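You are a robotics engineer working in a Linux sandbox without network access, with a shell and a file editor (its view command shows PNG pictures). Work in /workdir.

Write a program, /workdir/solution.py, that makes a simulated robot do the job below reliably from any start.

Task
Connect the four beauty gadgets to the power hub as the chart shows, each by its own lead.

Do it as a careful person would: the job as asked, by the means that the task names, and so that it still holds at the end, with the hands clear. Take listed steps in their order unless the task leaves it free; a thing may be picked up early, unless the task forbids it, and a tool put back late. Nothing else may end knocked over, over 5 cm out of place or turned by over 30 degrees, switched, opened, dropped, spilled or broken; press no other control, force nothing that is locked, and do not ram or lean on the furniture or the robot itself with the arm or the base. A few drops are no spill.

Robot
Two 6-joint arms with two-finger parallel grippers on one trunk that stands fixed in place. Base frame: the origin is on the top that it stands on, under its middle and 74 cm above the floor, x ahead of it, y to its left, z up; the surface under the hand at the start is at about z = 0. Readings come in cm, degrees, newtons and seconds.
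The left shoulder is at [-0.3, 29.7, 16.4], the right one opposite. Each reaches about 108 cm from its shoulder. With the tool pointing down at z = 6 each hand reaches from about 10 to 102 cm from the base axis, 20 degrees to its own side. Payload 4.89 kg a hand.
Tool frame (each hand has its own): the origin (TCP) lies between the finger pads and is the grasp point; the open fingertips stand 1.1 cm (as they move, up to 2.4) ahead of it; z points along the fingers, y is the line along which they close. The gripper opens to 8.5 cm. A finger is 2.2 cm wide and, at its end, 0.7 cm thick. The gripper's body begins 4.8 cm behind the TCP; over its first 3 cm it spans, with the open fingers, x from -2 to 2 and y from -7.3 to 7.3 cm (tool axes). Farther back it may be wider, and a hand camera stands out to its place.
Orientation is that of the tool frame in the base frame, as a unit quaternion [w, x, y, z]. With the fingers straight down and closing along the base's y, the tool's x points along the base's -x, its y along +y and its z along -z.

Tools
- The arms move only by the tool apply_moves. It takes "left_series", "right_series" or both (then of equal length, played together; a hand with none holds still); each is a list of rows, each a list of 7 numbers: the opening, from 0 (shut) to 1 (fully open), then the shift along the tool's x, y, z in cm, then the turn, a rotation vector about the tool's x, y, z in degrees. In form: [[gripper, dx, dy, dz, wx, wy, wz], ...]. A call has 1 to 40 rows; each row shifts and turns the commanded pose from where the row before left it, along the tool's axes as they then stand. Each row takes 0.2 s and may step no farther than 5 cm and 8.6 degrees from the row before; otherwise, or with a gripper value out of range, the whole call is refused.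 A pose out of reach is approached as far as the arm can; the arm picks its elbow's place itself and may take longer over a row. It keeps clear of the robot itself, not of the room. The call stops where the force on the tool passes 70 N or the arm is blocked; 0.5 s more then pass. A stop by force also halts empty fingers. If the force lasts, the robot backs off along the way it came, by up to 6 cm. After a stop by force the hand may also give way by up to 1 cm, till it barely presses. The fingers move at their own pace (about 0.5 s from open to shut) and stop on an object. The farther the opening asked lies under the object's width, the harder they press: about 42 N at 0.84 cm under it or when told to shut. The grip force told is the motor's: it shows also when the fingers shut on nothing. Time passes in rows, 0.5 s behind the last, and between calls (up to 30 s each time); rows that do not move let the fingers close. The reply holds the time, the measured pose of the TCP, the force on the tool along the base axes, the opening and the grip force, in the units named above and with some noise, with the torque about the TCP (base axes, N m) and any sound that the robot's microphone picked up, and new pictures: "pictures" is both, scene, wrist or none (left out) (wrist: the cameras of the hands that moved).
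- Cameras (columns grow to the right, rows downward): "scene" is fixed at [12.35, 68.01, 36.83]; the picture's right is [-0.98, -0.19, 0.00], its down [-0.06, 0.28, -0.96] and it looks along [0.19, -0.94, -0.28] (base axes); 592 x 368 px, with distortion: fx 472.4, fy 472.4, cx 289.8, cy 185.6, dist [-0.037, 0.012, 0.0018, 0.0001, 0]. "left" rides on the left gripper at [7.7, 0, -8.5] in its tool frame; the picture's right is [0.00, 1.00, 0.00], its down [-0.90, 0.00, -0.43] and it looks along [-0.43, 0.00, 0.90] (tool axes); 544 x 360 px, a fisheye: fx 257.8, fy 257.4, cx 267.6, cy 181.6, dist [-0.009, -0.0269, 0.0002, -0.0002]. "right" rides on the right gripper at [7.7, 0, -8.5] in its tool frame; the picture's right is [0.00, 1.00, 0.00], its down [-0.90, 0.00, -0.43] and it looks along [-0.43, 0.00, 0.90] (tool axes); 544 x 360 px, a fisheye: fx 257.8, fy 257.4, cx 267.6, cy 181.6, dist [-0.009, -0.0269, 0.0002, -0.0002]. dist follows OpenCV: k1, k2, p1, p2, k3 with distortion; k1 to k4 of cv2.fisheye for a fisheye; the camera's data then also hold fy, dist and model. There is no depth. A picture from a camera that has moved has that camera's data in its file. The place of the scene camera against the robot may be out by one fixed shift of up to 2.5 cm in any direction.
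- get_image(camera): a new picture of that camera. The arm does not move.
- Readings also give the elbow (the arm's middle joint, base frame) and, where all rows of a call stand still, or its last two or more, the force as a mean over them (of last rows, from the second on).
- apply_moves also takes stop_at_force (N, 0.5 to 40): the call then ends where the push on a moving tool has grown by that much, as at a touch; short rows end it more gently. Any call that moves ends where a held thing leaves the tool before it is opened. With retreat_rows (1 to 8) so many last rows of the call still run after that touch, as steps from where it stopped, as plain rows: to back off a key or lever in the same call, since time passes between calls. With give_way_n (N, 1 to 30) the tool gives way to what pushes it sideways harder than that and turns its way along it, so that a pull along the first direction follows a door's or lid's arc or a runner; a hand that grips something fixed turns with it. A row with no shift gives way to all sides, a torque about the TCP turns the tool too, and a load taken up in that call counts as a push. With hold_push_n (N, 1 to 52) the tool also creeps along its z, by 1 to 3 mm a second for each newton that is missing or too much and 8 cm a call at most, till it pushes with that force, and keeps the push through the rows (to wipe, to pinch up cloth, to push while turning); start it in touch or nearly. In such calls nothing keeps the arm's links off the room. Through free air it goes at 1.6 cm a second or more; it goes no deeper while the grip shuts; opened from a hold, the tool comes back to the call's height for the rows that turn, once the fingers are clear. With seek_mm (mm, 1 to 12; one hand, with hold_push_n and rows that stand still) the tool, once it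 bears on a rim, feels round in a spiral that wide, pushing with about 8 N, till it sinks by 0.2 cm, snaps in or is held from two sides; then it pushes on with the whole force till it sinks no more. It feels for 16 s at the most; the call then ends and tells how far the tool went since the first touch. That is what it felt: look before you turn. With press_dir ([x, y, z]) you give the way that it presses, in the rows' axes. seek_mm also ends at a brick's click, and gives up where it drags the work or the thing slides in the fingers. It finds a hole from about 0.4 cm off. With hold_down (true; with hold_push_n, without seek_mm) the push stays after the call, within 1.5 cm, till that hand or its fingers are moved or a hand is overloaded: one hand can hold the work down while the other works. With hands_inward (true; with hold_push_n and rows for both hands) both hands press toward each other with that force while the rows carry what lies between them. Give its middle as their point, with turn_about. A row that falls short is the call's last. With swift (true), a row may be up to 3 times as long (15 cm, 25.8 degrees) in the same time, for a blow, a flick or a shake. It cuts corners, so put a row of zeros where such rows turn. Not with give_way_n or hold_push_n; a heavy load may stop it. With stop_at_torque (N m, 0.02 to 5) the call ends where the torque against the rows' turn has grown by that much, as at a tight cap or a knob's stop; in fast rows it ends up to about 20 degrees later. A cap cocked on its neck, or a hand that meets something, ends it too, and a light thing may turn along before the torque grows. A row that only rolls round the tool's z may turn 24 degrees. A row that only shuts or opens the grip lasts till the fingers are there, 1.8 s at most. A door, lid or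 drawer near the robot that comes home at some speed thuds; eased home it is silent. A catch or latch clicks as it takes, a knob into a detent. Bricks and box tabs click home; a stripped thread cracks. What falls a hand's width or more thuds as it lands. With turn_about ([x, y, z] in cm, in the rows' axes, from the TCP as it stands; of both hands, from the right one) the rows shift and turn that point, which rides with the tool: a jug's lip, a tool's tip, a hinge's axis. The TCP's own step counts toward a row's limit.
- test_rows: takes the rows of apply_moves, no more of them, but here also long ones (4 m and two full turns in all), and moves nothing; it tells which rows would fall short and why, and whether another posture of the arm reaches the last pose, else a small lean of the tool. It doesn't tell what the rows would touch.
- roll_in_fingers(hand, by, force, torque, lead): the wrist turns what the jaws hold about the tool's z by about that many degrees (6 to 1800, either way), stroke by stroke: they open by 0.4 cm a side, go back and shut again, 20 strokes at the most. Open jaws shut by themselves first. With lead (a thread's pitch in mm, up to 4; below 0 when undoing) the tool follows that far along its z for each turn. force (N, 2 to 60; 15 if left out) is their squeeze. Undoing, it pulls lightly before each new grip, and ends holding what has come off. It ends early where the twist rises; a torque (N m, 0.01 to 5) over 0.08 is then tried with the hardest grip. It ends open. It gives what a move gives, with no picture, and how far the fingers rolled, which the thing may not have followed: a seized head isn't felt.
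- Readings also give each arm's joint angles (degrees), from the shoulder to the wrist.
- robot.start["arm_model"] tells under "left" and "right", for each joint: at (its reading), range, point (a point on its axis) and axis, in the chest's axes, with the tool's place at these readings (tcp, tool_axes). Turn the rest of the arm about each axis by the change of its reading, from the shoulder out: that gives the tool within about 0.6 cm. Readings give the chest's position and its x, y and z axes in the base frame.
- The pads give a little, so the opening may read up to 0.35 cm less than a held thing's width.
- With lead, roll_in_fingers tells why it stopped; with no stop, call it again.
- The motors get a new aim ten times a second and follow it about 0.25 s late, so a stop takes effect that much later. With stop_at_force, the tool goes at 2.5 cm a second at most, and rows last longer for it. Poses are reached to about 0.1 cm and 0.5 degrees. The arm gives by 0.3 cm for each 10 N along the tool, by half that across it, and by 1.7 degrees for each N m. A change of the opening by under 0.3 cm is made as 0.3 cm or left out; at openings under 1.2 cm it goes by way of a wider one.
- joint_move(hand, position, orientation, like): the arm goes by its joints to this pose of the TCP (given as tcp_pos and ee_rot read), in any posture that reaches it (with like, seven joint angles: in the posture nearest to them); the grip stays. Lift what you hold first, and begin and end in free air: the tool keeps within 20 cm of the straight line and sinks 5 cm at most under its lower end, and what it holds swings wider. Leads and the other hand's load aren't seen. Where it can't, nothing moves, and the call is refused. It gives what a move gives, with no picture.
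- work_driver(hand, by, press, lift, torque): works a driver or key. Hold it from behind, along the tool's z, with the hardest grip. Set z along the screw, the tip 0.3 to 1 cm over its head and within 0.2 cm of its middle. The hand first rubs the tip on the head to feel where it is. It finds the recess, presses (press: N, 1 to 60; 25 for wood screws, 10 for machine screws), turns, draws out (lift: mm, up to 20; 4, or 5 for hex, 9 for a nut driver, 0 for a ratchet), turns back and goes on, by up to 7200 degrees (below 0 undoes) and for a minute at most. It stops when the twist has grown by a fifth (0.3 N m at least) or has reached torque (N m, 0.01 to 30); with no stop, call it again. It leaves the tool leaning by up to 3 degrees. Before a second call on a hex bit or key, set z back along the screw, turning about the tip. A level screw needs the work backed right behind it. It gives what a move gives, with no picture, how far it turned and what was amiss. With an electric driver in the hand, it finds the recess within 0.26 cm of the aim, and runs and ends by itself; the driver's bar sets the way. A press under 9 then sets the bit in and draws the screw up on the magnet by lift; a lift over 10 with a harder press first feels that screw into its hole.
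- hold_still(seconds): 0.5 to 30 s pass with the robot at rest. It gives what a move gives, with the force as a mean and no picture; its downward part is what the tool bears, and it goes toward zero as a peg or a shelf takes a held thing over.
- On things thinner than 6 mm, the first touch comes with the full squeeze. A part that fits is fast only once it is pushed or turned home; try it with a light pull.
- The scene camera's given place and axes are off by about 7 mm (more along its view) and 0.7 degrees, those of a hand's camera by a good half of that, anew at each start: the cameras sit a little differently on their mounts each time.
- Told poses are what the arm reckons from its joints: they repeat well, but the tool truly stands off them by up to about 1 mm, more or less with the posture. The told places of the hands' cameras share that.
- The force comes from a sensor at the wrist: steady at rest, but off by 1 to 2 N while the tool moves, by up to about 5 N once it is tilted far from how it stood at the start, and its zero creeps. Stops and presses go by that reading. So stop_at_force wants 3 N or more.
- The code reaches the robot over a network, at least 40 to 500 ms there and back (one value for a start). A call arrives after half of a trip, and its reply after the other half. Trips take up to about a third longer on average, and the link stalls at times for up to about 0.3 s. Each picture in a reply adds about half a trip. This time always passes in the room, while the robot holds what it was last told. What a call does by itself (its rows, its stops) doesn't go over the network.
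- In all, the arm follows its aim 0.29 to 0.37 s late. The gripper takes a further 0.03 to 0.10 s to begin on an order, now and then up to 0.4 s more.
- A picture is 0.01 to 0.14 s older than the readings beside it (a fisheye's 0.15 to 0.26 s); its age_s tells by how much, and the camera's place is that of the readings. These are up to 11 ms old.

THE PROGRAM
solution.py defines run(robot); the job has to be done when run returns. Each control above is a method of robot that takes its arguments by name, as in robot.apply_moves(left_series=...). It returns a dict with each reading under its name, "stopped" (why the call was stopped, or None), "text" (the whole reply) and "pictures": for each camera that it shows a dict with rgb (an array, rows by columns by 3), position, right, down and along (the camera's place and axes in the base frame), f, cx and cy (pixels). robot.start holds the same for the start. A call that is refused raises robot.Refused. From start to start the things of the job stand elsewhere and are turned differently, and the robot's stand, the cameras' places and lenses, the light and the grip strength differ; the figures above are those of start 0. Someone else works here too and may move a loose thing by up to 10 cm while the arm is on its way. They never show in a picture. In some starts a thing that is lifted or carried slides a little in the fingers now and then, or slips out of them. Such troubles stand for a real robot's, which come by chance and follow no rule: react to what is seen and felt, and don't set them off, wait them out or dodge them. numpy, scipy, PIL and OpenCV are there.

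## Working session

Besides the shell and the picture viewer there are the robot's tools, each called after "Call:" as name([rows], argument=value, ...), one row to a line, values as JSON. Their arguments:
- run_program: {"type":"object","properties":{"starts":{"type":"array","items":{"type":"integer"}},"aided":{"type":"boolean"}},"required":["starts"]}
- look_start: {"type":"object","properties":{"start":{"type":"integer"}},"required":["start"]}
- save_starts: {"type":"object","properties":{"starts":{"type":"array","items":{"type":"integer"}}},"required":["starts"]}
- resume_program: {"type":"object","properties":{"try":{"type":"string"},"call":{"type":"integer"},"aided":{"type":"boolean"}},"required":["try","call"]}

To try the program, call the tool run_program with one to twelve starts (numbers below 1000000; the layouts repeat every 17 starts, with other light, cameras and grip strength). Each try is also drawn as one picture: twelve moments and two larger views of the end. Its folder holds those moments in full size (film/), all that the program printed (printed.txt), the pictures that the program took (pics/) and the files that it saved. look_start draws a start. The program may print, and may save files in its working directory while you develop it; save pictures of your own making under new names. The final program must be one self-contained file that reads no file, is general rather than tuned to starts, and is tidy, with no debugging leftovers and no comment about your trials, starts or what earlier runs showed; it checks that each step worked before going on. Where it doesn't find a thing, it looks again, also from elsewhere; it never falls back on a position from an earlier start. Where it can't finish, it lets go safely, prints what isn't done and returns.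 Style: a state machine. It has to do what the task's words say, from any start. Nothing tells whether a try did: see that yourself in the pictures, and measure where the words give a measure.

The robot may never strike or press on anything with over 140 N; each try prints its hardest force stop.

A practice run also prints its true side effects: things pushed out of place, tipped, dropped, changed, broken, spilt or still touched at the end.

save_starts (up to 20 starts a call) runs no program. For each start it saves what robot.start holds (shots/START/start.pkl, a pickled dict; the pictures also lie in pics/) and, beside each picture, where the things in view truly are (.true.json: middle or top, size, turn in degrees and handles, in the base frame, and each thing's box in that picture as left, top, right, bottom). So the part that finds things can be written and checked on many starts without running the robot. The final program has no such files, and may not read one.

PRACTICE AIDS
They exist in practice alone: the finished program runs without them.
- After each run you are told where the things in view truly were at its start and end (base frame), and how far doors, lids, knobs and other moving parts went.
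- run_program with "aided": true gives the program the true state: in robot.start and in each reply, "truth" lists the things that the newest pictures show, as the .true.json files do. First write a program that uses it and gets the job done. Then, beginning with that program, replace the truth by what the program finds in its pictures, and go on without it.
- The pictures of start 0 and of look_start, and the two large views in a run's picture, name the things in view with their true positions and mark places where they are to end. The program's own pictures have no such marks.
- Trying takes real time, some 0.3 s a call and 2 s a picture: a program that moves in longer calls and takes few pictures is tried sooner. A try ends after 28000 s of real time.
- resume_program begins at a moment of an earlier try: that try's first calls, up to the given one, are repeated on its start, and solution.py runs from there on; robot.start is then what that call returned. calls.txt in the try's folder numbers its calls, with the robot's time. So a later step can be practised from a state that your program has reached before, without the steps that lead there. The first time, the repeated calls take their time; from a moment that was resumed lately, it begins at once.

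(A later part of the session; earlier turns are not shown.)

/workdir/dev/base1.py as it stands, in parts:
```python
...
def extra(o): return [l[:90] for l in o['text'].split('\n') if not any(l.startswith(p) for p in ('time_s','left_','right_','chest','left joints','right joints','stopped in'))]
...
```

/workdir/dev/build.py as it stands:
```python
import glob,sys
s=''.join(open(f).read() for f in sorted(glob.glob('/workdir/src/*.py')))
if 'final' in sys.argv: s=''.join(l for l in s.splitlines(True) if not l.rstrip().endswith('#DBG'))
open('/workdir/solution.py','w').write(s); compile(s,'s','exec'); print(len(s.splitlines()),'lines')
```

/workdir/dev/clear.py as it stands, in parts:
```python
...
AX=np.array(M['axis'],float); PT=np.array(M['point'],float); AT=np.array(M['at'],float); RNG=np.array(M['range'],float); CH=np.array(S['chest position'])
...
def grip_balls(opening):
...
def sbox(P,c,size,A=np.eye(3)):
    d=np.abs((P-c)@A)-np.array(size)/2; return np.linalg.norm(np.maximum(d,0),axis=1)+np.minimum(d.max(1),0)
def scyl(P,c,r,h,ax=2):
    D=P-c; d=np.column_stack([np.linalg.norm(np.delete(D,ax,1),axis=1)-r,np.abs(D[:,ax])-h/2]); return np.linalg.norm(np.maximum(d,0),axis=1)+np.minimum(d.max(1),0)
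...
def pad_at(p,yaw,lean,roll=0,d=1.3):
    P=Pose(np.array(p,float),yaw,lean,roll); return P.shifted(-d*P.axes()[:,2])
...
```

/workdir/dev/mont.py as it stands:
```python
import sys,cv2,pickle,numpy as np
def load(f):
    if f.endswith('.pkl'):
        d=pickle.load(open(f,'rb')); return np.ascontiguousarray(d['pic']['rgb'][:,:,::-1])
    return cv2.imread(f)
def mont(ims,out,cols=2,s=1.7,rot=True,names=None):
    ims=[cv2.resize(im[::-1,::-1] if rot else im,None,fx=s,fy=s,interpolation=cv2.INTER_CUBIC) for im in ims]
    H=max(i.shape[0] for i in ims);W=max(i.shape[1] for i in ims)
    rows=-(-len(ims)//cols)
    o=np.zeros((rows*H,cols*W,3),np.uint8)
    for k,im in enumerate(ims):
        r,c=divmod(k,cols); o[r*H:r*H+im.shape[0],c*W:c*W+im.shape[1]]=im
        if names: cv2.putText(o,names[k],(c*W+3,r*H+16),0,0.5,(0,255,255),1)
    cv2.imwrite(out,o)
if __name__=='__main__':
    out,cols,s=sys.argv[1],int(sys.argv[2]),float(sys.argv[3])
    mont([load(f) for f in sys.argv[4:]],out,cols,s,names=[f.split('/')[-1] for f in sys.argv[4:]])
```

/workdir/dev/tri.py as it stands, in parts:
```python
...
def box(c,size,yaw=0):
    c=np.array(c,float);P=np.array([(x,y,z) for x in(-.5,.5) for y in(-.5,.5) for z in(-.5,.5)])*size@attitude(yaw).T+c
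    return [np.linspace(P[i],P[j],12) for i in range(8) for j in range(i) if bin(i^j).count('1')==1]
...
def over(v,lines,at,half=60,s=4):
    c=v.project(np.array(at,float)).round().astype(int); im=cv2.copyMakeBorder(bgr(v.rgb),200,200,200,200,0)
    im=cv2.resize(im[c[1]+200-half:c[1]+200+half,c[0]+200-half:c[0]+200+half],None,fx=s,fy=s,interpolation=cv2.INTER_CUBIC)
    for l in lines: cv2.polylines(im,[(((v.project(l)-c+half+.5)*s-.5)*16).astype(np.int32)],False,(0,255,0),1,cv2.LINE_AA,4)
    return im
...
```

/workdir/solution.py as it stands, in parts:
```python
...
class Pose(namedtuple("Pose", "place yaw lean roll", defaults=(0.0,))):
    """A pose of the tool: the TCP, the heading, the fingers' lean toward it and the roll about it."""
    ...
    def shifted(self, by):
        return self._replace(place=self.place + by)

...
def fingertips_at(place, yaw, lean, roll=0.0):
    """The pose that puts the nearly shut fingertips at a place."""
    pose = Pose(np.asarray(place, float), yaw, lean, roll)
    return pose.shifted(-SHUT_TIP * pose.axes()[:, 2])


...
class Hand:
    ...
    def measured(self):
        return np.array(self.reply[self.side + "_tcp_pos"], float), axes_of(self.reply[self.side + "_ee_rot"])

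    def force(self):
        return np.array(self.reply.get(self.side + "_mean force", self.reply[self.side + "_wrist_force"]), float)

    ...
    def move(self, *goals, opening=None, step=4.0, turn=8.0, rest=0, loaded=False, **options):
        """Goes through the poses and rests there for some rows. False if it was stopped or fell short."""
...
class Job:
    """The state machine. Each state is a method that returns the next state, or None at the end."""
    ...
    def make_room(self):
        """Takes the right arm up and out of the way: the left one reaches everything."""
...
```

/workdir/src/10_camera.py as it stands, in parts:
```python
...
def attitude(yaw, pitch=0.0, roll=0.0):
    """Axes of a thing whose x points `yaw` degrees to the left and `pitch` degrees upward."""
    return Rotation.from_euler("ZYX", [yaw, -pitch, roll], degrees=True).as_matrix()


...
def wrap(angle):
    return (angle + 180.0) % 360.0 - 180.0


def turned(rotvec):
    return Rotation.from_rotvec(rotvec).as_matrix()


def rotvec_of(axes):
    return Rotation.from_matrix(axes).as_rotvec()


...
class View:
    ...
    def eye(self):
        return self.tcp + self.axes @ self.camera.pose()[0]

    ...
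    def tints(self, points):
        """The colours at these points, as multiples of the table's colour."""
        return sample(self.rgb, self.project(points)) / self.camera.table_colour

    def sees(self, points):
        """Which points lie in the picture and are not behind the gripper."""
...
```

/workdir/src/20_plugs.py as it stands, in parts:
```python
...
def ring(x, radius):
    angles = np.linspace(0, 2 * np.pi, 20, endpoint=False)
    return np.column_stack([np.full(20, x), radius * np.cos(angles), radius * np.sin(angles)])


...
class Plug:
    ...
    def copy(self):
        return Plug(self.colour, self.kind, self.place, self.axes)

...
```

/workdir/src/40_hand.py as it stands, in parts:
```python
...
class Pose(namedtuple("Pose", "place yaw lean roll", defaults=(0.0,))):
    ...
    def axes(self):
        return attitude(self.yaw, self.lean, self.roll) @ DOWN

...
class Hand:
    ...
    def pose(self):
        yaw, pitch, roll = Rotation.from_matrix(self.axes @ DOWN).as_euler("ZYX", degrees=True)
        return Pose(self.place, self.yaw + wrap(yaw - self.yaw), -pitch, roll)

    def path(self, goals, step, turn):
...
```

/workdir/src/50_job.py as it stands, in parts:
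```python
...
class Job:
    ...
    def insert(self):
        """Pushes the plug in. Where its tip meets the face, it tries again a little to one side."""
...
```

View /workdir/view/m.png

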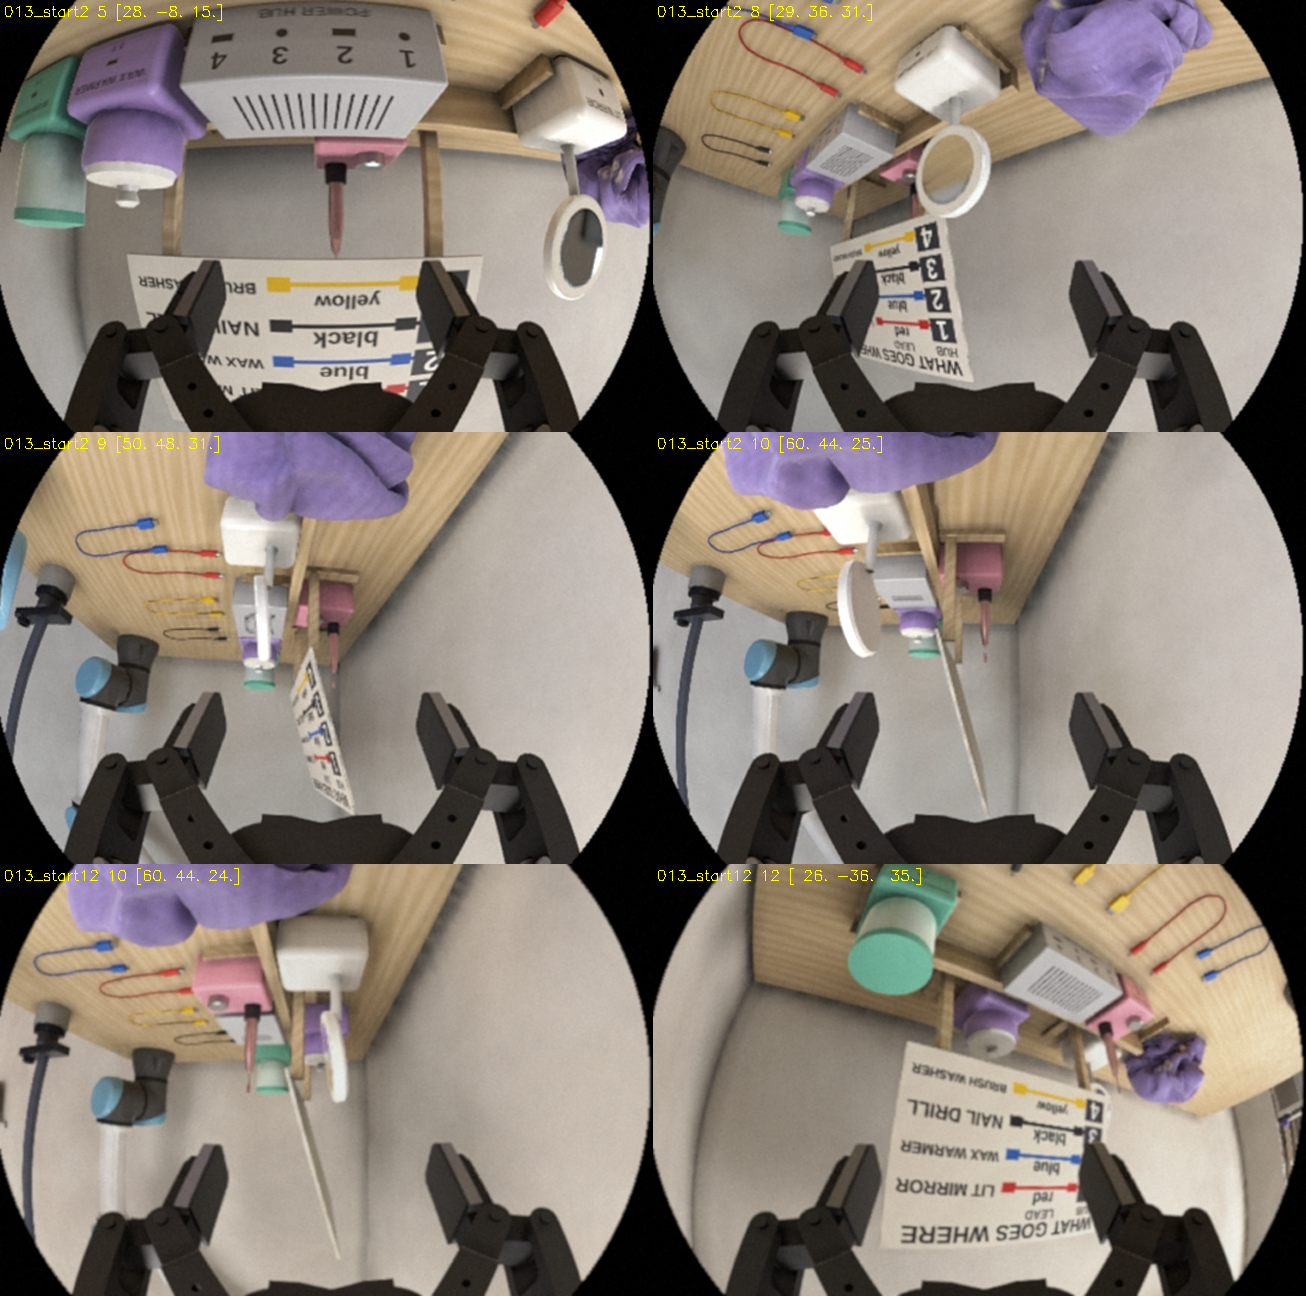

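```bash
cd /workdir && cat > dev/exp4.py <<'E'

def run(robot):
    j=Job(robot); j.make_room(); h=j.hand
    def poke(p,yaw,lean,d,roll=0):
        P=fingertips_at(np.array(p,float),yaw,lean,roll); h.move(P,opening=0.,rest=1)
        h.move(P.shifted(np.array(d,float)),step=.4,stop_at_force=4,rest=1)
        pl,ax=h.measured(); print(p,'tip',(pl+ax[:,2]*2.4).round(2),h.force(),h.reply['stopped'] and 'stopped'); h.move(P,step=1.5)
    h.move(Pose(np.array([45.,30,36]),0,40))
    poke((69,30,32),0,80,(14,0,0))
    h.move(Pose(np.array([45.,30,36]),0,40)); h.move(Pose(np.array([38.,-8,36]),0,70))
    poke((54,-8,27),0,80,(8,0,0))
    poke((56,-8,36),0,80,(8,0,0))
    h.move(Pose(np.array([30.,0,34]),0,0))
    print(robot.start['arm_model'])
E
python3 dev/build.py && cat dev/exp4.py >> solution.py
```

```text
1382 lines
```

Call:
run_program(starts=[4])

```text
start 4: the program ran to its end; ended at 38 s after 16 calls; force stops 0; side effects: none; picture: runs/017_start4/film.png
truly, at the start (base frame, cm): red lead middle [26.5, -4.4, 0.5]; red plug middle [36.5, -8.9, 0.6], turned -94.0 degrees; red plug middle [37.0, -2.1, 0.6], turned -94.0 degrees; blue lead middle [16.4, 6.4, 0.2]; blue plug middle [27.4, 6.1, 0.5], turned -110.0 degrees; blue plug middle [25.0, -0.3, 0.5], turned -110.0 degrees; black lead middle [17.3, -26.4, 0.2]; black plug middle [27.5, -30.6, 0.6], turned -95.0 degrees; black plug middle [28.0, -23.8, 0.6], turned -95.0 degrees; yellow lead middle [26.4, -13.6, 0.2]; yellow plug middle [37.4, -14.0, 0.5], turned -110.0 degrees; yellow plug middle [35.0, -20.3, 0.5], turned -110.0 degrees; brush washer middle [47.5, -33.0, 7.1], turned -90.0 degrees; nail drill middle [47.5, 5.2, 9.4], turned -90.0 degrees; lit mirror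 middle [47.5, 15.8, 10.5], turned -90.0 degrees; wax warmer middle [60.7, -13.3, 6.3], turned -99.0 degrees
truly, at the end (base frame, cm): red lead middle [26.5, -4.4, 0.5]; red plug middle [36.5, -8.9, 0.6], turned -94.0 degrees; red plug middle [37.0, -2.1, 0.6], turned -94.0 degrees; blue lead middle [16.4, 6.4, 0.2]; blue plug middle [27.4, 6.1, 0.5], turned -110.0 degrees; blue plug middle [25.0, -0.3, 0.5], turned -110.0 degrees; black lead middle [17.3, -26.4, 0.2]; black plug middle [27.5, -30.6, 0.6], turned -95.0 degrees; black plug middle [28.0, -23.8, 0.6], turned -95.0 degrees; yellow lead middle [26.4, -13.6, 0.2]; yellow plug middle [37.4, -14.0, 0.5], turned -110.0 degrees; yellow plug middle [35.0, -20.3, 0.5], turned -110.0 degrees; nail drill middle [47.5, 5.2, 9.4], turned -90.0 degrees; power hub middle [47.5, -8.5, 3.1], turned -90.0 degrees; lit mirror middle [47.5, 15.8, 10.5], turned -90.0 degrees; wax warmer middle [60.7, -13.3, 6.3], turned -99.0 degrees
(69, 30, 32) tip [74.82 30.04 31.97] [1.6 4.  1.7] stopped
(54, -8, 27) tip [58.03 -8.02 26.96] [2.5 4.4 1.6] stopped
(56, -8, 36) tip [60.45 -7.97 36.09] [2.3 4.9 1.6] stopped
{'left': {'at': [26.61, 18.69, 0.0, 66.65, 85.36, 89.99, 26.58], 'range': [[-170.0, 170.0], [-95.0, 112.0], [0.0, 0.0], [2.0, 164.0], [-66.0, 273.0], [-170.0, 170.0], [-175.0, 175.0]], 'point': [[6.0, 42.0, 0.0], [-0.18, 29.66, 0.0], [-0.18, 29.66, 0.0], [17.86, 35.28, 40.26], [52.8, 17.78, 43.45], [47.11, 6.42, 43.45], [56.05, 1.94, 33.45]], 'axis': [[0.0, 0.0, -1.0], [0.4478, 0.8941, 0.0], [0.0, 0.0, 0.0], [0.4478, 0.8941, 0.0], [-0.4478, -0.8941, 0.0], [0.8941, -0.4478, 0.0004], [-0.0003, 0.0002, 1.0]], 'slides': [False, False, False, False, False, False, False], 'tcp': [56.06, 1.94, 19.25], 'tool_axes': [[-1.0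, 0.0004, -0.0003], [0.0004, 1.0, -0.0002], [0.0003, -0.0002, -1.0]]}, 'right': {'at': [-12.88, -20.31, 0.0, 112.97, 92.66, 89.93, -12.81], 'range': [[-170.0, 170.0], [-95.0, 112.0], [0.0, 0.0], [2.0, 164.0], [-66.0, 273.0], [-170.0, 170.0], [-175.0, 175.0]], 'point': [[6.0, -42.0, 0.0], [9.08, -28.55, 0.0], [9.08, -28.55, 0.0], [-8.22, -38.03, 39.86], [29.95, -46.76, 38.04], [32.78, -34.38, 38.04], [42.53, -36.59, 28.04]], 'axis': [[0.0, 0.0, 1.0], [0.2229, 0.9749, 0.0], [0.0, 0.0, 0.0], [0.2229, 0.9749, 0.0], [-0.2229, -0.9749, 0.0], [-0.9749, 0.2229, 0.0001], [0.0002, 0.0011, -1.0]], 'slides': [False, False, False, False, False, False, False], 'tcp': [42.53, -36.58, 13.84], 'tool_axes': [[-1.0, 0.0011, -0.0002], [0.0011, 1.0, 0.0011], [0.0002, 0.0011, -1.0]]}}
```

```bash
cd /workdir && cat > dev/clear2.py <<'E'
import sys; sys.path.insert(0,'/workdir/dev')
from lib import *
from clear import grip_balls,sbox,scyl,pad_at,between
S=pickle.load(open('/workdir/shots/0/start.pkl','rb')); CH=np.array(S['chest position'])
free=[0,1,3,4,5,6]
class Arm:
    def __init__(s,side):
        s.side=side; s.M=M=S['arm_model'][side]
        s.AX,s.PT,s.AT,s.RNG=(np.array(M[k],float) for k in('axis','point','at','range'))
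        s.home=Pose(np.array(S[side+'_tcp_pos']),0.,0.)
    def frames(s,q):
        A,t=np.eye(3),CH.copy(); out=[]
        for T,p in zip(turned(np.radians(q-s.AT)[:,None]*s.AX),s.PT):
            t,A=t+A@(p-T@p),A@T; out.append((A,t))
        return out
    def fk(s,q):
        A,t=s.frames(q)[-1]; return t+A@s.M['tcp'],A@np.array(s.M['tool_axes']).T
    def ik(s,P,q0,lim=True):
        q=np.array(q0,float); ax=P.axes()
        for i in range(40):
            F=s.frames(q); p,A=F[-1][1]+F[-1][0]@s.M['tcp'],F[-1][0]@np.array(s.M['tool_axes']).T
            e=np.concatenate([P.place-p,20*rotvec_of(ax@A.T)])
            if e@e<1e-3:
                q[[0,5,6]]=wrap(q[[0,5,6]]); q[4]=(q[4]+77)%360-77
                return q if not lim or ((q>=s.RNG[:,0])&(q<=s.RNG[:,1]))[free].all() else None
            J=np.array([np.concatenate([np.cross(F[k][0]@s.AX[k],p-F[k][0]@s.PT[k]-F[k][1]),20*F[k][0]@s.AX[k]]) for k in free]).T
            d=np.degrees(np.linalg.solve(J.T@J+.05*np.eye(6),J.T@e)); q[free]+=d*min(1,25/np.abs(d).max())
        return None
    def both(s,P):
        q=s.ik(P,s.AT,False)
        if q is None:
            q=s.AT.copy(); q[4]+=90; q=s.ik(P,q,False)
        if q is None: return []
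        f=q.copy(); f[4]+=180; f[5]*=-1; f[6]+=180
        return [x for x in (s.ik(P,q),s.ik(P,f)) if x is not None]
    def balls(s,q):
        F=s.frames(q); PT,AX=s.PT,s.AX; tz=np.array(s.M['tool_axes'])[2]; W3=np.array(s.M['tcp'])-24.2*tz; out=[]
        for k,a,b,r in [(3,PT[3],PT[4],4.3),(3,PT[4]-5.5*AX[4],PT[4],4.1),(4,PT[4],PT[5],4.1),(4,PT[5]-5.5*AX[5]*np.sign(AX[5]@(W3-PT[5])),PT[5],4.1),(5,PT[5],W3,4.1),(5,W3-5.5*tz,W3+8*tz,4.1)]:
            A,t=F[k]; out.append(np.column_stack([np.linspace(a,b,14)@A.T+t,np.full(14,r)]))
        return np.vstack(out)
def world(P,skip=()):
    o={'table':P[:,2],'wall':75-P[:,0],'rwall':P[:,1]+63,'hub':sbox(P,(47.5,-8.5,3.05),(10,15.6,6.1)),'rail':sbox(P,(53.1,-8.4,2),(1.2,61,4)),
     'board':sbox(P,(58.55,-10,27.85),(.5,36.2,23.6),attitude(0,-15)),'legL':sbox(P,(56.6,2.8,10),(1.5,1.7,20)),'legR':sbox(P,(56.6,-22.8,10),(1.5,1.7,20)),
     'mirror':np.minimum(sbox(P,(47.5,15.8,3),(10,9.8,6)),scyl(P,(49.2,15.8,15.7),5.2,2.6,0)),
     'drill':np.minimum(sbox(P,(47.5,5.2,3.5),(10,8.8,7)),scyl(P,(49.8,3,12.4),.9,12.8)),'wax':scyl(P,(47.5,-22.4,6.2),4.6,12.5),'washer':scyl(P,(47.5,-33,7.1),4.6,14.2),'pyj':sbox(P,(52,37,5),(21,20,10))}
    return {k:v for k,v in o.items() if k not in skip}
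_G={}
def clearance(arm,pose,opening,q,skip=(),extra=None):
    g=_G.setdefault(opening,None)
    if g is None: g=_G[opening]=grip_balls(opening)
    G=pose.place+g@pose.axes().T; B=np.vstack([np.column_stack([G,0*G[:,0]]),arm.balls(q)])
    w=world(B[:,:3],skip)
    if extra: w['self']=extra(B[:,:3])
    k=min(w,key=lambda k:(w[k]-B[:,3]).min()); i=np.argmin(w[k]-B[:,3])
    return round(float(w[k][i]-B[i,3]),1),k,('arm%d'%((i-len(G))//14) if i>=len(G) else g[i].round().tolist())
L,R=Arm('left'),Arm('right')
def search(arm,h,skip,side,extra=None,op=3.6):
    res=[]
    for up in(0,1):
        for pitch in range(0,71,7):
            for dy in range(0,33,4):
                yaw=-side*(90+dy); P=pad_at(h,yaw+180*up,(90-pitch)*(1-2*up))
                for q in arm.both(P): res.append((clearance(arm,P,op,q,skip,extra),up,pitch,yaw,q[free].round().tolist()))
    res.sort(key=lambda r:-r[0][0]); return res
if __name__=='__main__':
    lid=lambda h:(lambda P:scyl(P,(h[0],h[1],5.4),4.1,10.8))
    for name,arm,side,h,skip,ex in [('drill L',L,1,(61.8,-6.4,14.),('drill',),0),('drill L low',L,1,(61.8,-6.4,10.5),('drill',),0),('wax L',L,1,(60,-13.5,12.2),('wax',),1),('wax R',R,-1,(60,-13.5,12.2),('wax',),1),('wax R back',R,-1,(63,-13.5,12.2),('wax',),1),('wax L back',L,1,(63,-13.5,12.2),('wax',),1),('wax L from right',L,-1,(60,-13.5,12.2),('wax',),1)]:
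        res=search(arm,h,skip,side,lid(h) if ex and 0 else None); print(name)
        for u in (0,1):
            for r in [x for x in res if x[1]==u][:2]: print('  ',r)
E
time python3 dev/clear2.py
```

```text
drill L
   ((0.3, 'legL', [0.0, -7.0, -6.0]), 0, 35, -110, [13.0, 36.0, 86.0, 113.0, 36.0, -101.0])
   ((0.1, 'board', [-2.0, -7.0, -6.0]), 0, 42, -110, [15.0, 35.0, 85.0, 114.0, 42.0, -97.0])
   ((0.3, 'legL', [0.0, 7.0, -6.0]), 1, 35, -110, [13.0, 36.0, 86.0, 113.0, 36.0, 79.0])
   ((0.1, 'board', [2.0, 7.0, -6.0]), 1, 42, -110, [15.0, 34.0, 85.0, 114.0, 42.0, 83.0])
drill L low
   ((0.5, 'legL', [2.0, -7.0, -6.0]), 0, 42, -110, [15.0, 37.0, 87.0, 118.0, 42.0, -97.0])
   ((0.3, 'legL', [0.0, -7.0, -6.0]), 0, 35, -110, [13.0, 38.0, 88.0, 117.0, 36.0, -101.0])
   ((0.5, 'legL', [-2.0, 7.0, -6.0]), 1, 42, -110, [15.0, 37.0, 87.0, 118.0, 42.0, 83.0])
   ((0.3, 'legL', [0.0, 7.0, -6.0]), 1, 35, -110, [13.0, 38.0, 88.0, 117.0, 36.0, 79.0])
wax L
   ((0.4, 'wall', 'arm5'), 0, 7, -110, [16.0, 46.0, 85.0, 100.0, 8.0, -121.0])
   ((-0.2, 'mirror', 'arm3'), 0, 14, -110, [16.0, 45.0, 87.0, 117.0, 14.0, -105.0])
   ((1.0, 'legL', 'arm5'), 1, 0, -98, [16.0, 48.0, 77.0, 35.0, -8.0, 0.0])
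   ((1.0, 'wall', 'arm1'), 1, 0, -106, [16.0, 50.0, 74.0, 46.0, 0.0, 12.0])
wax R
   ((-0.4, 'legR', [-2.0, 5.0, -8.0]), 0, 7, 98, [-10.0, 34.0, 99.0, 65.0, 19.0, -159.0])
   ((-0.4, 'legR', [-2.0, 5.0, -8.0]), 0, 7, 102, [-9.0, 36.0, 95.0, 60.0, 22.0, -163.0])
   ((-0.1, 'legR', [2.0, -5.0, -8.0]), 1, 0, 98, [-10.0, 40.0, 93.0, 43.0, 18.0, 0.0])
   ((-0.1, 'legR', [0.0, -5.0, -8.0]), 1, 0, 102, [-10.0, 42.0, 89.0, 41.0, 22.0, 0.0])
wax R back
   ((0.7, 'legR', [2.0, 7.0, -6.0]), 0, 28, 102, [-6.0, 30.0, 98.0, 97.0, 33.0, -125.0])
   ((0.6, 'legR', [-2.0, 7.0, -6.0]), 0, 7, 102, [-9.0, 39.0, 89.0, 58.0, 22.0, -162.0])
   ((0.7, 'legR', [-2.0, -7.0, -6.0]), 1, 0, 102, [-9.0, 45.0, 83.0, 38.0, 21.0, 0.0])
   ((0.7, 'legR', [-2.0, -7.0, -6.0]), 1, 28, 102, [-6.0, 30.0, 98.0, 97.0, 33.0, 55.0])
wax L back
   ((-0.1, 'wall', 'arm5'), 0, 21, -106, [16.0, 45.0, 85.0, 131.0, 21.0, -89.0])
   ((-0.4, 'wall', 'arm5'), 0, 14, -106, [16.0, 47.0, 86.0, 131.0, 14.0, -92.0])
   ((1.6, 'board', 'arm3'), 1, 0, -90, [16.0, 47.0, 79.0, 36.0, -16.0, 0.0])
   ((1.3, 'wall', 'arm1'), 1, 0, -94, [15.0, 49.0, 75.0, 34.0, -11.0, 0.0])
wax L from right
   ((-4.1, 'board', 'arm2'), 0, 63, 106, [41.0, 65.0, 18.0, 60.0, 104.0, 150.0])
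   ((-4.1, 'board', 'arm2'), 0, 70, 102, [40.0, 56.0, 37.0, 76.0, 102.0, 144.0])
   ((-4.1, 'board', 'arm2'), 1, 63, 106, [41.0, 65.0, 18.0, 60.0, 104.0, -30.0])
   ((-4.1, 'board', 'arm2'), 1, 70, 102, [40.0, 56.0, 37.0, 76.0, 102.0, -36.0])
real	0m9.973s
user	0m10.102s
sys	0m0.056s
```

```bash
cd /workdir
cat > dev/t22.py <<'E'
import sys; sys.path.insert(0,'/workdir/dev')
from tri import *
def disc(c,t):
    A=attitude(0,-t); return [ring(x,5.1)@A.T+c for x in(-.7,.7)]
D=[np.vstack([d,d[:1]]) for d in disc(np.array([49.2,15.8,15.8]),10)]
D2=[np.vstack([d,d[:1]]) for d in disc(np.array([61.5,11.6,15.8]),10)]
P=box((52,36,3),(20,18,6))
div=box((47.5,10.25,1.25),(10,.6,2.5))+box((47.5,-.05,1.25),(10,.6,2.5))+box((47.5,21.5,1.25),(10,.6,2.5))
ims=[over(a[9],D,(49.2,15.8,13),55,4),over(b[10],D2,(61,11.6,12),55,4),over(a[7],div,(47,5,2),73,3),over(a[8],P,(52,36,3),110,2),over(a[10],P,(52,33,3),110,2),over(a[4],div,(47,5,2),55,4)]
ims=[cv2.resize(i,(440,440)) for i in ims]
mont(ims,'/workdir/view/m.png',3,1.0)
E
python3 dev/t22.py
```

```text
(no output)
```

View /workdir/view/m.png

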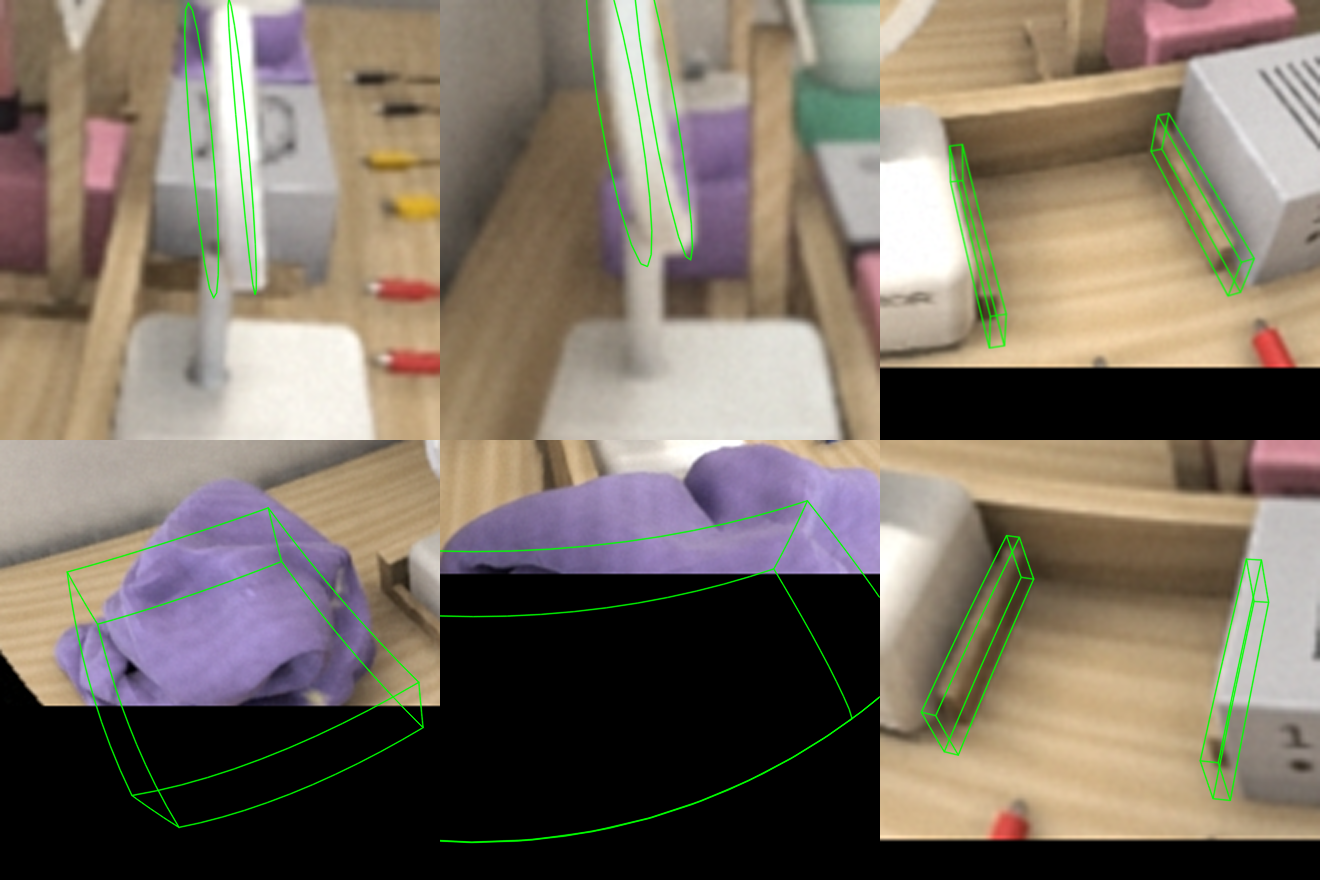

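```bash
cd /workdir && cat > dev/t22.py <<'E'
import sys; sys.path.insert(0,'/workdir/dev')
from tri import *
def model(x,y,t=8,dx=1.3,sx=2.0):
    A=attitude(0,-t); D=[ring(u,5.1)@A.T+(x+dx,y,15.8) for u in(-.7,.7)]
    return [np.vstack([d,d[:1]]) for d in D]+box((x,y,3),(10,9.8,6))+[np.linspace((x+sx,y,6),(x+sx,y,12),5)]
ims=[over(a[n],model(47.5,15.8),(48.5,15.8,11),73,3) for n in (9,10,8)]+[over(b[n],model(59.8,11.6),(61,11.6,11),73,3) for n in (9,10,8)]
ims=[cv2.resize(i,(440,440)) for i in ims]
mont(ims,'/workdir/view/m.png',3,1.0)
print(a[9].camera.error,b[9].camera.error)
E
python3 dev/t22.py
```

```text
[ 0.15803844 -0.03103753 -0.88394707 -0.00587176  0.03409298 -0.02793981] [ 0.47307703 -0.26442362  0.01120906  0.08516107  0.09922125  0.18101102]
```

View /workdir/view/m.png

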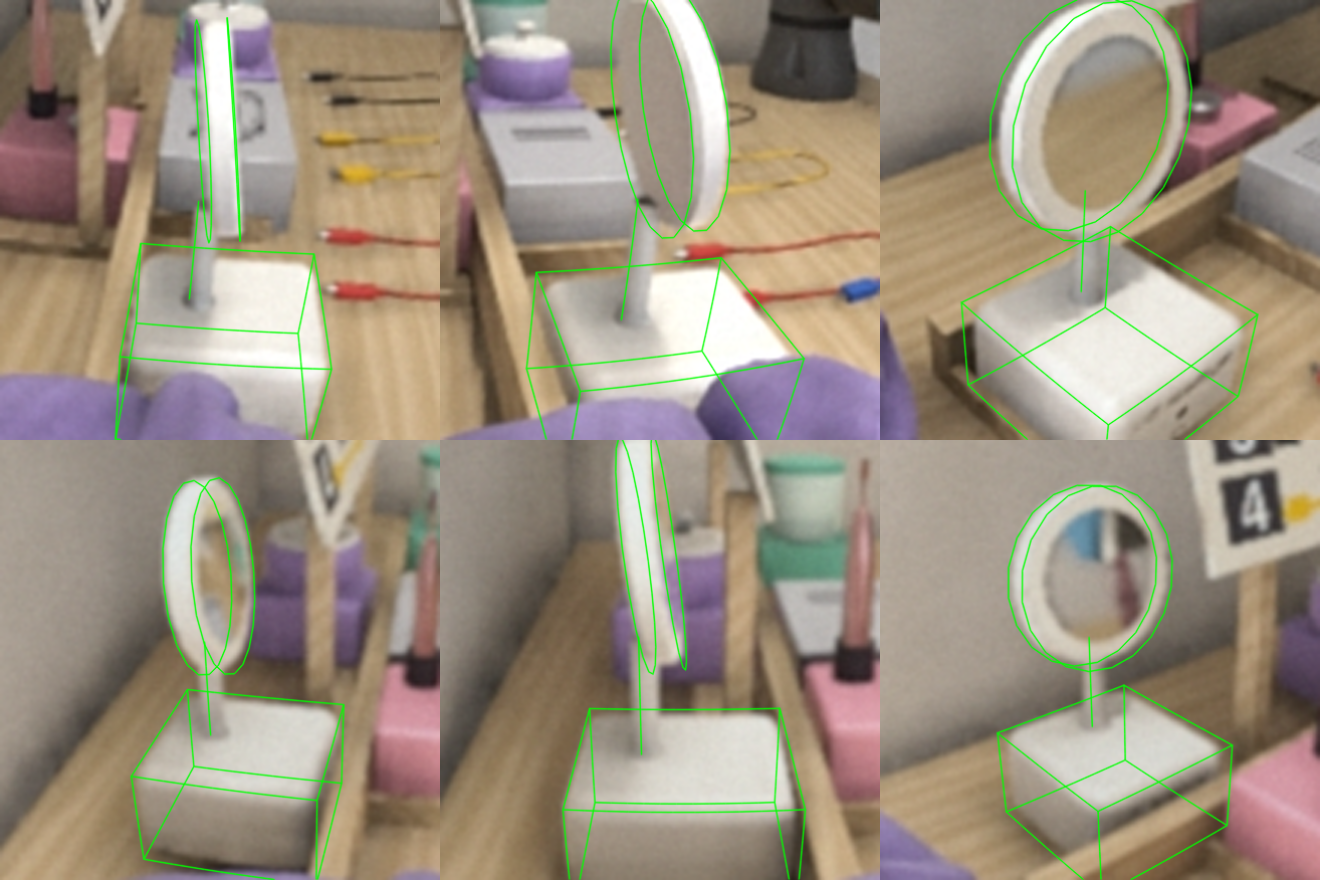

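```bash
cd /workdir && cat > dev/t23.py <<'E'
import sys; sys.path.insert(0,'/workdir/dev')
from tri import *
X,Y,Z=np.meshgrid(np.arange(40,75,1.5),np.arange(22,52,1.5),np.arange(.5,20,.5),indexing='ij'); P=np.stack([X,Y,Z],-1)
for S in (a,b):
    occ=np.ones(X.shape,bool); cnt=np.zeros(X.shape)
    for n,v in S.items():
        Q=P.reshape(-1,Z.shape[2],3); t=np.log(v.tints(Q)+.02); pur=(t[...,2]-t[...,1]>.33).reshape(X.shape); s=v.sees(Q).reshape(X.shape)
        occ&=pur|~s; cnt+=s
    H=np.where(occ&(cnt>=2),Z,0).max(2)
    print('y',' '.join(f'{y:3.0f}' for y in Y[0,:,0]))
    for i in range(0,len(H),1):
        if H[i].max()>0 and i%2==0: print(f'{X[i,0,0]:.0f}'+''.join(f'{h:4.0f}' for h in H[i]))
from mont import mont
mont([cv2.imread(glob.glob(f'/workdir/shots/{s}/pics/*scene.png')[0]) for s in (2,4,12,0)],'/workdir/view/m.png',2,1.0)
E
python3 dev/t23.py
```

```text
y  22  24  25  26  28  30  31  32  34  36  37  38  40  42  43  44  46  48  49  50
43   0   0   0   0   0   0   8   7   6   6   4   4   2   1   0   0   0   0   0   0
46   0   0   0   0  10  11  12  13  12  12  11  10  10   8   4   3   2   1   0   0
49   0   0   0  10  12  13  14  14  14  14  13  12  12  11  10  10   2   4   6   6
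52   0   0   6   6   4   4  14  14  14  14  14  12  11  10  10  11  10   0   0   0
55   0   0   4   0   0   0   0   2   1   1  12  10   9   8   6   6   8   6   0   0
58   0   0   0   0   0   0   0   0   0   0   0   0   0   0   0   0   4   4   2   0
61   0   0   0   0   0   0   0   0   0   2   0   0   0   0   0   0   0   0   0   0
y  22  24  25  26  28  30  31  32  34  36  37  38  40  42  43  44  46  48  49  50
43   0   0   0   0   0   0   0   7   6   6   5   4   3   0   0   0   0   0   0   0
46   0   0   0   0  10  11  12  13  12  12  12  10  10   9   4   3   2   2   0   0
49   0   0   0  10  12  13  14  14  14  14  13  12  12  11  10  10   2   4   6   6
52   0   0   6  10  11  12  14  14  14  14  14  12  11  10   9  11  10   0   0   0
55   0   0   5   8  11  12  13  13  13  13  12  10   9   8   6   6   8   6   0   0
58   0   0   0   8  10  12  12  12  12  10   9   7   6   6   4   4   4   4   0   0
61   0   0   0   0   6   8  10   8   5   6   6   4   3   3   2   1   0   0   0   0
64   0   0   0   0   0   0   0   0   2   4   3   1   0   0   0   0   0   0   0   0
```

View /workdir/view/m.png

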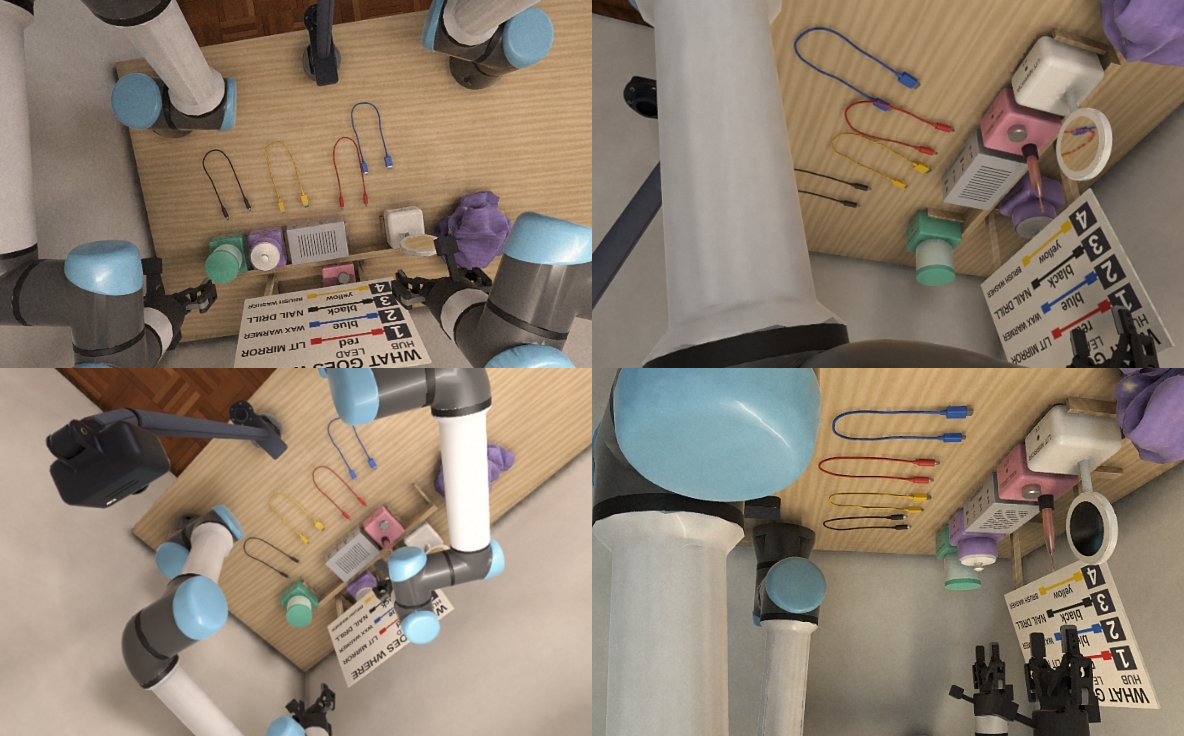

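```bash
cd /workdir && sed -i "s/'pyj':sbox(P,(52,37,5),(21,20,10))/'pyj':np.minimum(sbox(P,(52.5,36,7),(14,20,14)),sbox(P,(53,36,5),(19,20,10)))/; s/scyl(P,(49.2,15.8,15.7),5.2,2.6,0)/scyl(P,(48.8,15.8,15.7),5.2,2.6,0)/" dev/clear2.py && cat > dev/t24.py <<'E'
from clear2 import *
def best(arm,h,poses,skip,br=None,op=3.8):
    res=[]
    for tag,P in poses:
        for q in arm.both(P):
            if br is None or q[5]*br>0: res.append((clearance(arm,P,op,q,skip),tag,round(q[5])))
    return max(res,key=lambda r:r[0][0])
print('pitched G2, wax knob')
for y in (-13.5,-11,-8.5,-6,-4):
    row=[]
    for x in (62,64,66,68):
        h=(x,y,12.0)
        r=best(L,h,[((p,yw),pad_at(h,yw+180,p-90)) for p in (15,25,35,45,55) for yw in range(-90,-119,-4)],('wax',),1)
        row.append(f'{r[0][0]:4.1f} {r[0][1][:5]:5} {str(r[1]):11}')
    print(y,' | '.join(row))
print('G1')
for arm in (L,R):
  for h in [(59.8,-13.6,12),(60.7,-13.3,12),(63,-13.5,12),(61,-4.5,12),(63,-4.5,12),(64.5,-4.5,12)]:
    for up in (1,0):
        print(arm.side,h,up,best(arm,h,[((p,yw),pad_at(h,yw+180*up,(90-p)*(1-2*up))) for p in range(0,50,5) for yw in (-20,-10,0,10,20)],('wax',)))
E
cd dev && time python3 t24.py
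```

```text
pitched G2, wax knob
-13.5 -0.3 mirro (15, -106)  |  0.1 pyj   (15, -102)  |  0.7 board (25, -98)   |  0.3 wall  (25, -90)  
-11 -0.0 mirro (25, -106)  |  0.1 board (35, -102)  |  0.5 board (35, -98)   |  0.3 wall  (25, -90)  
-8.5  0.8 mirro (25, -106)  |  1.6 wall  (35, -102)  |  1.1 mirro (35, -98)   |  0.0 mirro (25, -90)  
-6  0.6 legL  (45, -110)  |  1.5 legL  (45, -102)  |  1.7 board (45, -94)   |  0.3 wall  (45, -90)  
-4  0.1 legL  (15, -106)  |  1.1 wall  (25, -102)  |  1.8 mirro (45, -90)   |  0.3 wall  (45, -90)  
G1
left (59.8, -13.6, 12) 1 ((1.7, 'hub', [-6.0, -2.0, -8.0]), (10, 0), -139)
left (59.8, -13.6, 12) 0 ((0.3, 'board', [-2.0, -6.0, -4.0]), (25, 0), -133)
left (60.7, -13.3, 12) 1 ((1.5, 'board', [2.0, -6.0, -4.0]), (10, 0), -139)
left (60.7, -13.3, 12) 0 ((0.1, 'hub', [10.0, -2.0, -8.0]), (20, 0), -135)
left (63, -13.5, 12) 1 ((0.9, 'hub', [-6.0, -2.0, -8.0]), (5, 0), -138)
left (63, -13.5, 12) 0 ((-0.2, 'legR', [2.0, -6.0, -7.0]), (30, 20), 144)
left (61, -4.5, 12) 1 ((1.2, 'board', [2.0, 7.0, -6.0]), (10, 10), -145)
left (61, -4.5, 12) 0 ((0.1, 'hub', [10.0, -2.0, -8.0]), (20, 0), -129)
left (63, -4.5, 12) 1 ((0.8, 'hub', [-6.0, -2.0, -8.0]), (5, 10), -145)
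left (63, -4.5, 12) 0 ((-0.2, 'board', [2.0, -3.0, -9.0]), (40, 20), 133)
left (64.5, -4.5, 12) 1 ((-0.1, 'board', 'arm1'), (5, 10), -144)
left (64.5, -4.5, 12) 0 ((-0.2, 'board', [-1.0, -4.0, -12.0]), (40, 20), 132)
right (59.8, -13.6, 12) 1 ((1.7, 'hub', [-6.0, -2.0, -8.0]), (10, 0), -115)
right (59.8, -13.6, 12) 0 ((0.3, 'board', [-2.0, -6.0, -4.0]), (25, 0), 112)
right (60.7, -13.3, 12) 1 ((1.5, 'board', [2.0, -6.0, -4.0]), (10, 0), -115)
right (60.7, -13.3, 12) 0 ((0.1, 'hub', [10.0, -2.0, -8.0]), (20, 0), 113)
right (63, -13.5, 12) 1 ((0.9, 'hub', [-6.0, -2.0, -8.0]), (5, 0), -114)
right (63, -13.5, 12) 0 ((-0.2, 'board', [-2.0, 3.0, -9.0]), (20, -20), 137)
right (61, -4.5, 12) 1 ((1.2, 'board', [2.0, 7.0, -6.0]), (10, 10), -110)
right (61, -4.5, 12) 0 ((0.1, 'hub', [10.0, -2.0, -8.0]), (20, 0), 122)
right (63, -4.5, 12) 1 ((0.8, 'hub', [-6.0, -2.0, -8.0]), (5, 10), -109)
right (63, -4.5, 12) 0 ((-0.2, 'board', [-2.0, -5.0, -8.0]), (20, 10), 107)
right (64.5, -4.5, 12) 1 ((-0.1, 'hub', [-6.0, -2.0, -13.0]), (0, 10), -108)
right (64.5, -4.5, 12) 0 ((-0.1, 'board', [-3.0, 3.0, -9.0]), (25, 10), 106)
real	0m11.158s
user	0m11.301s
sys	0m0.044s
```

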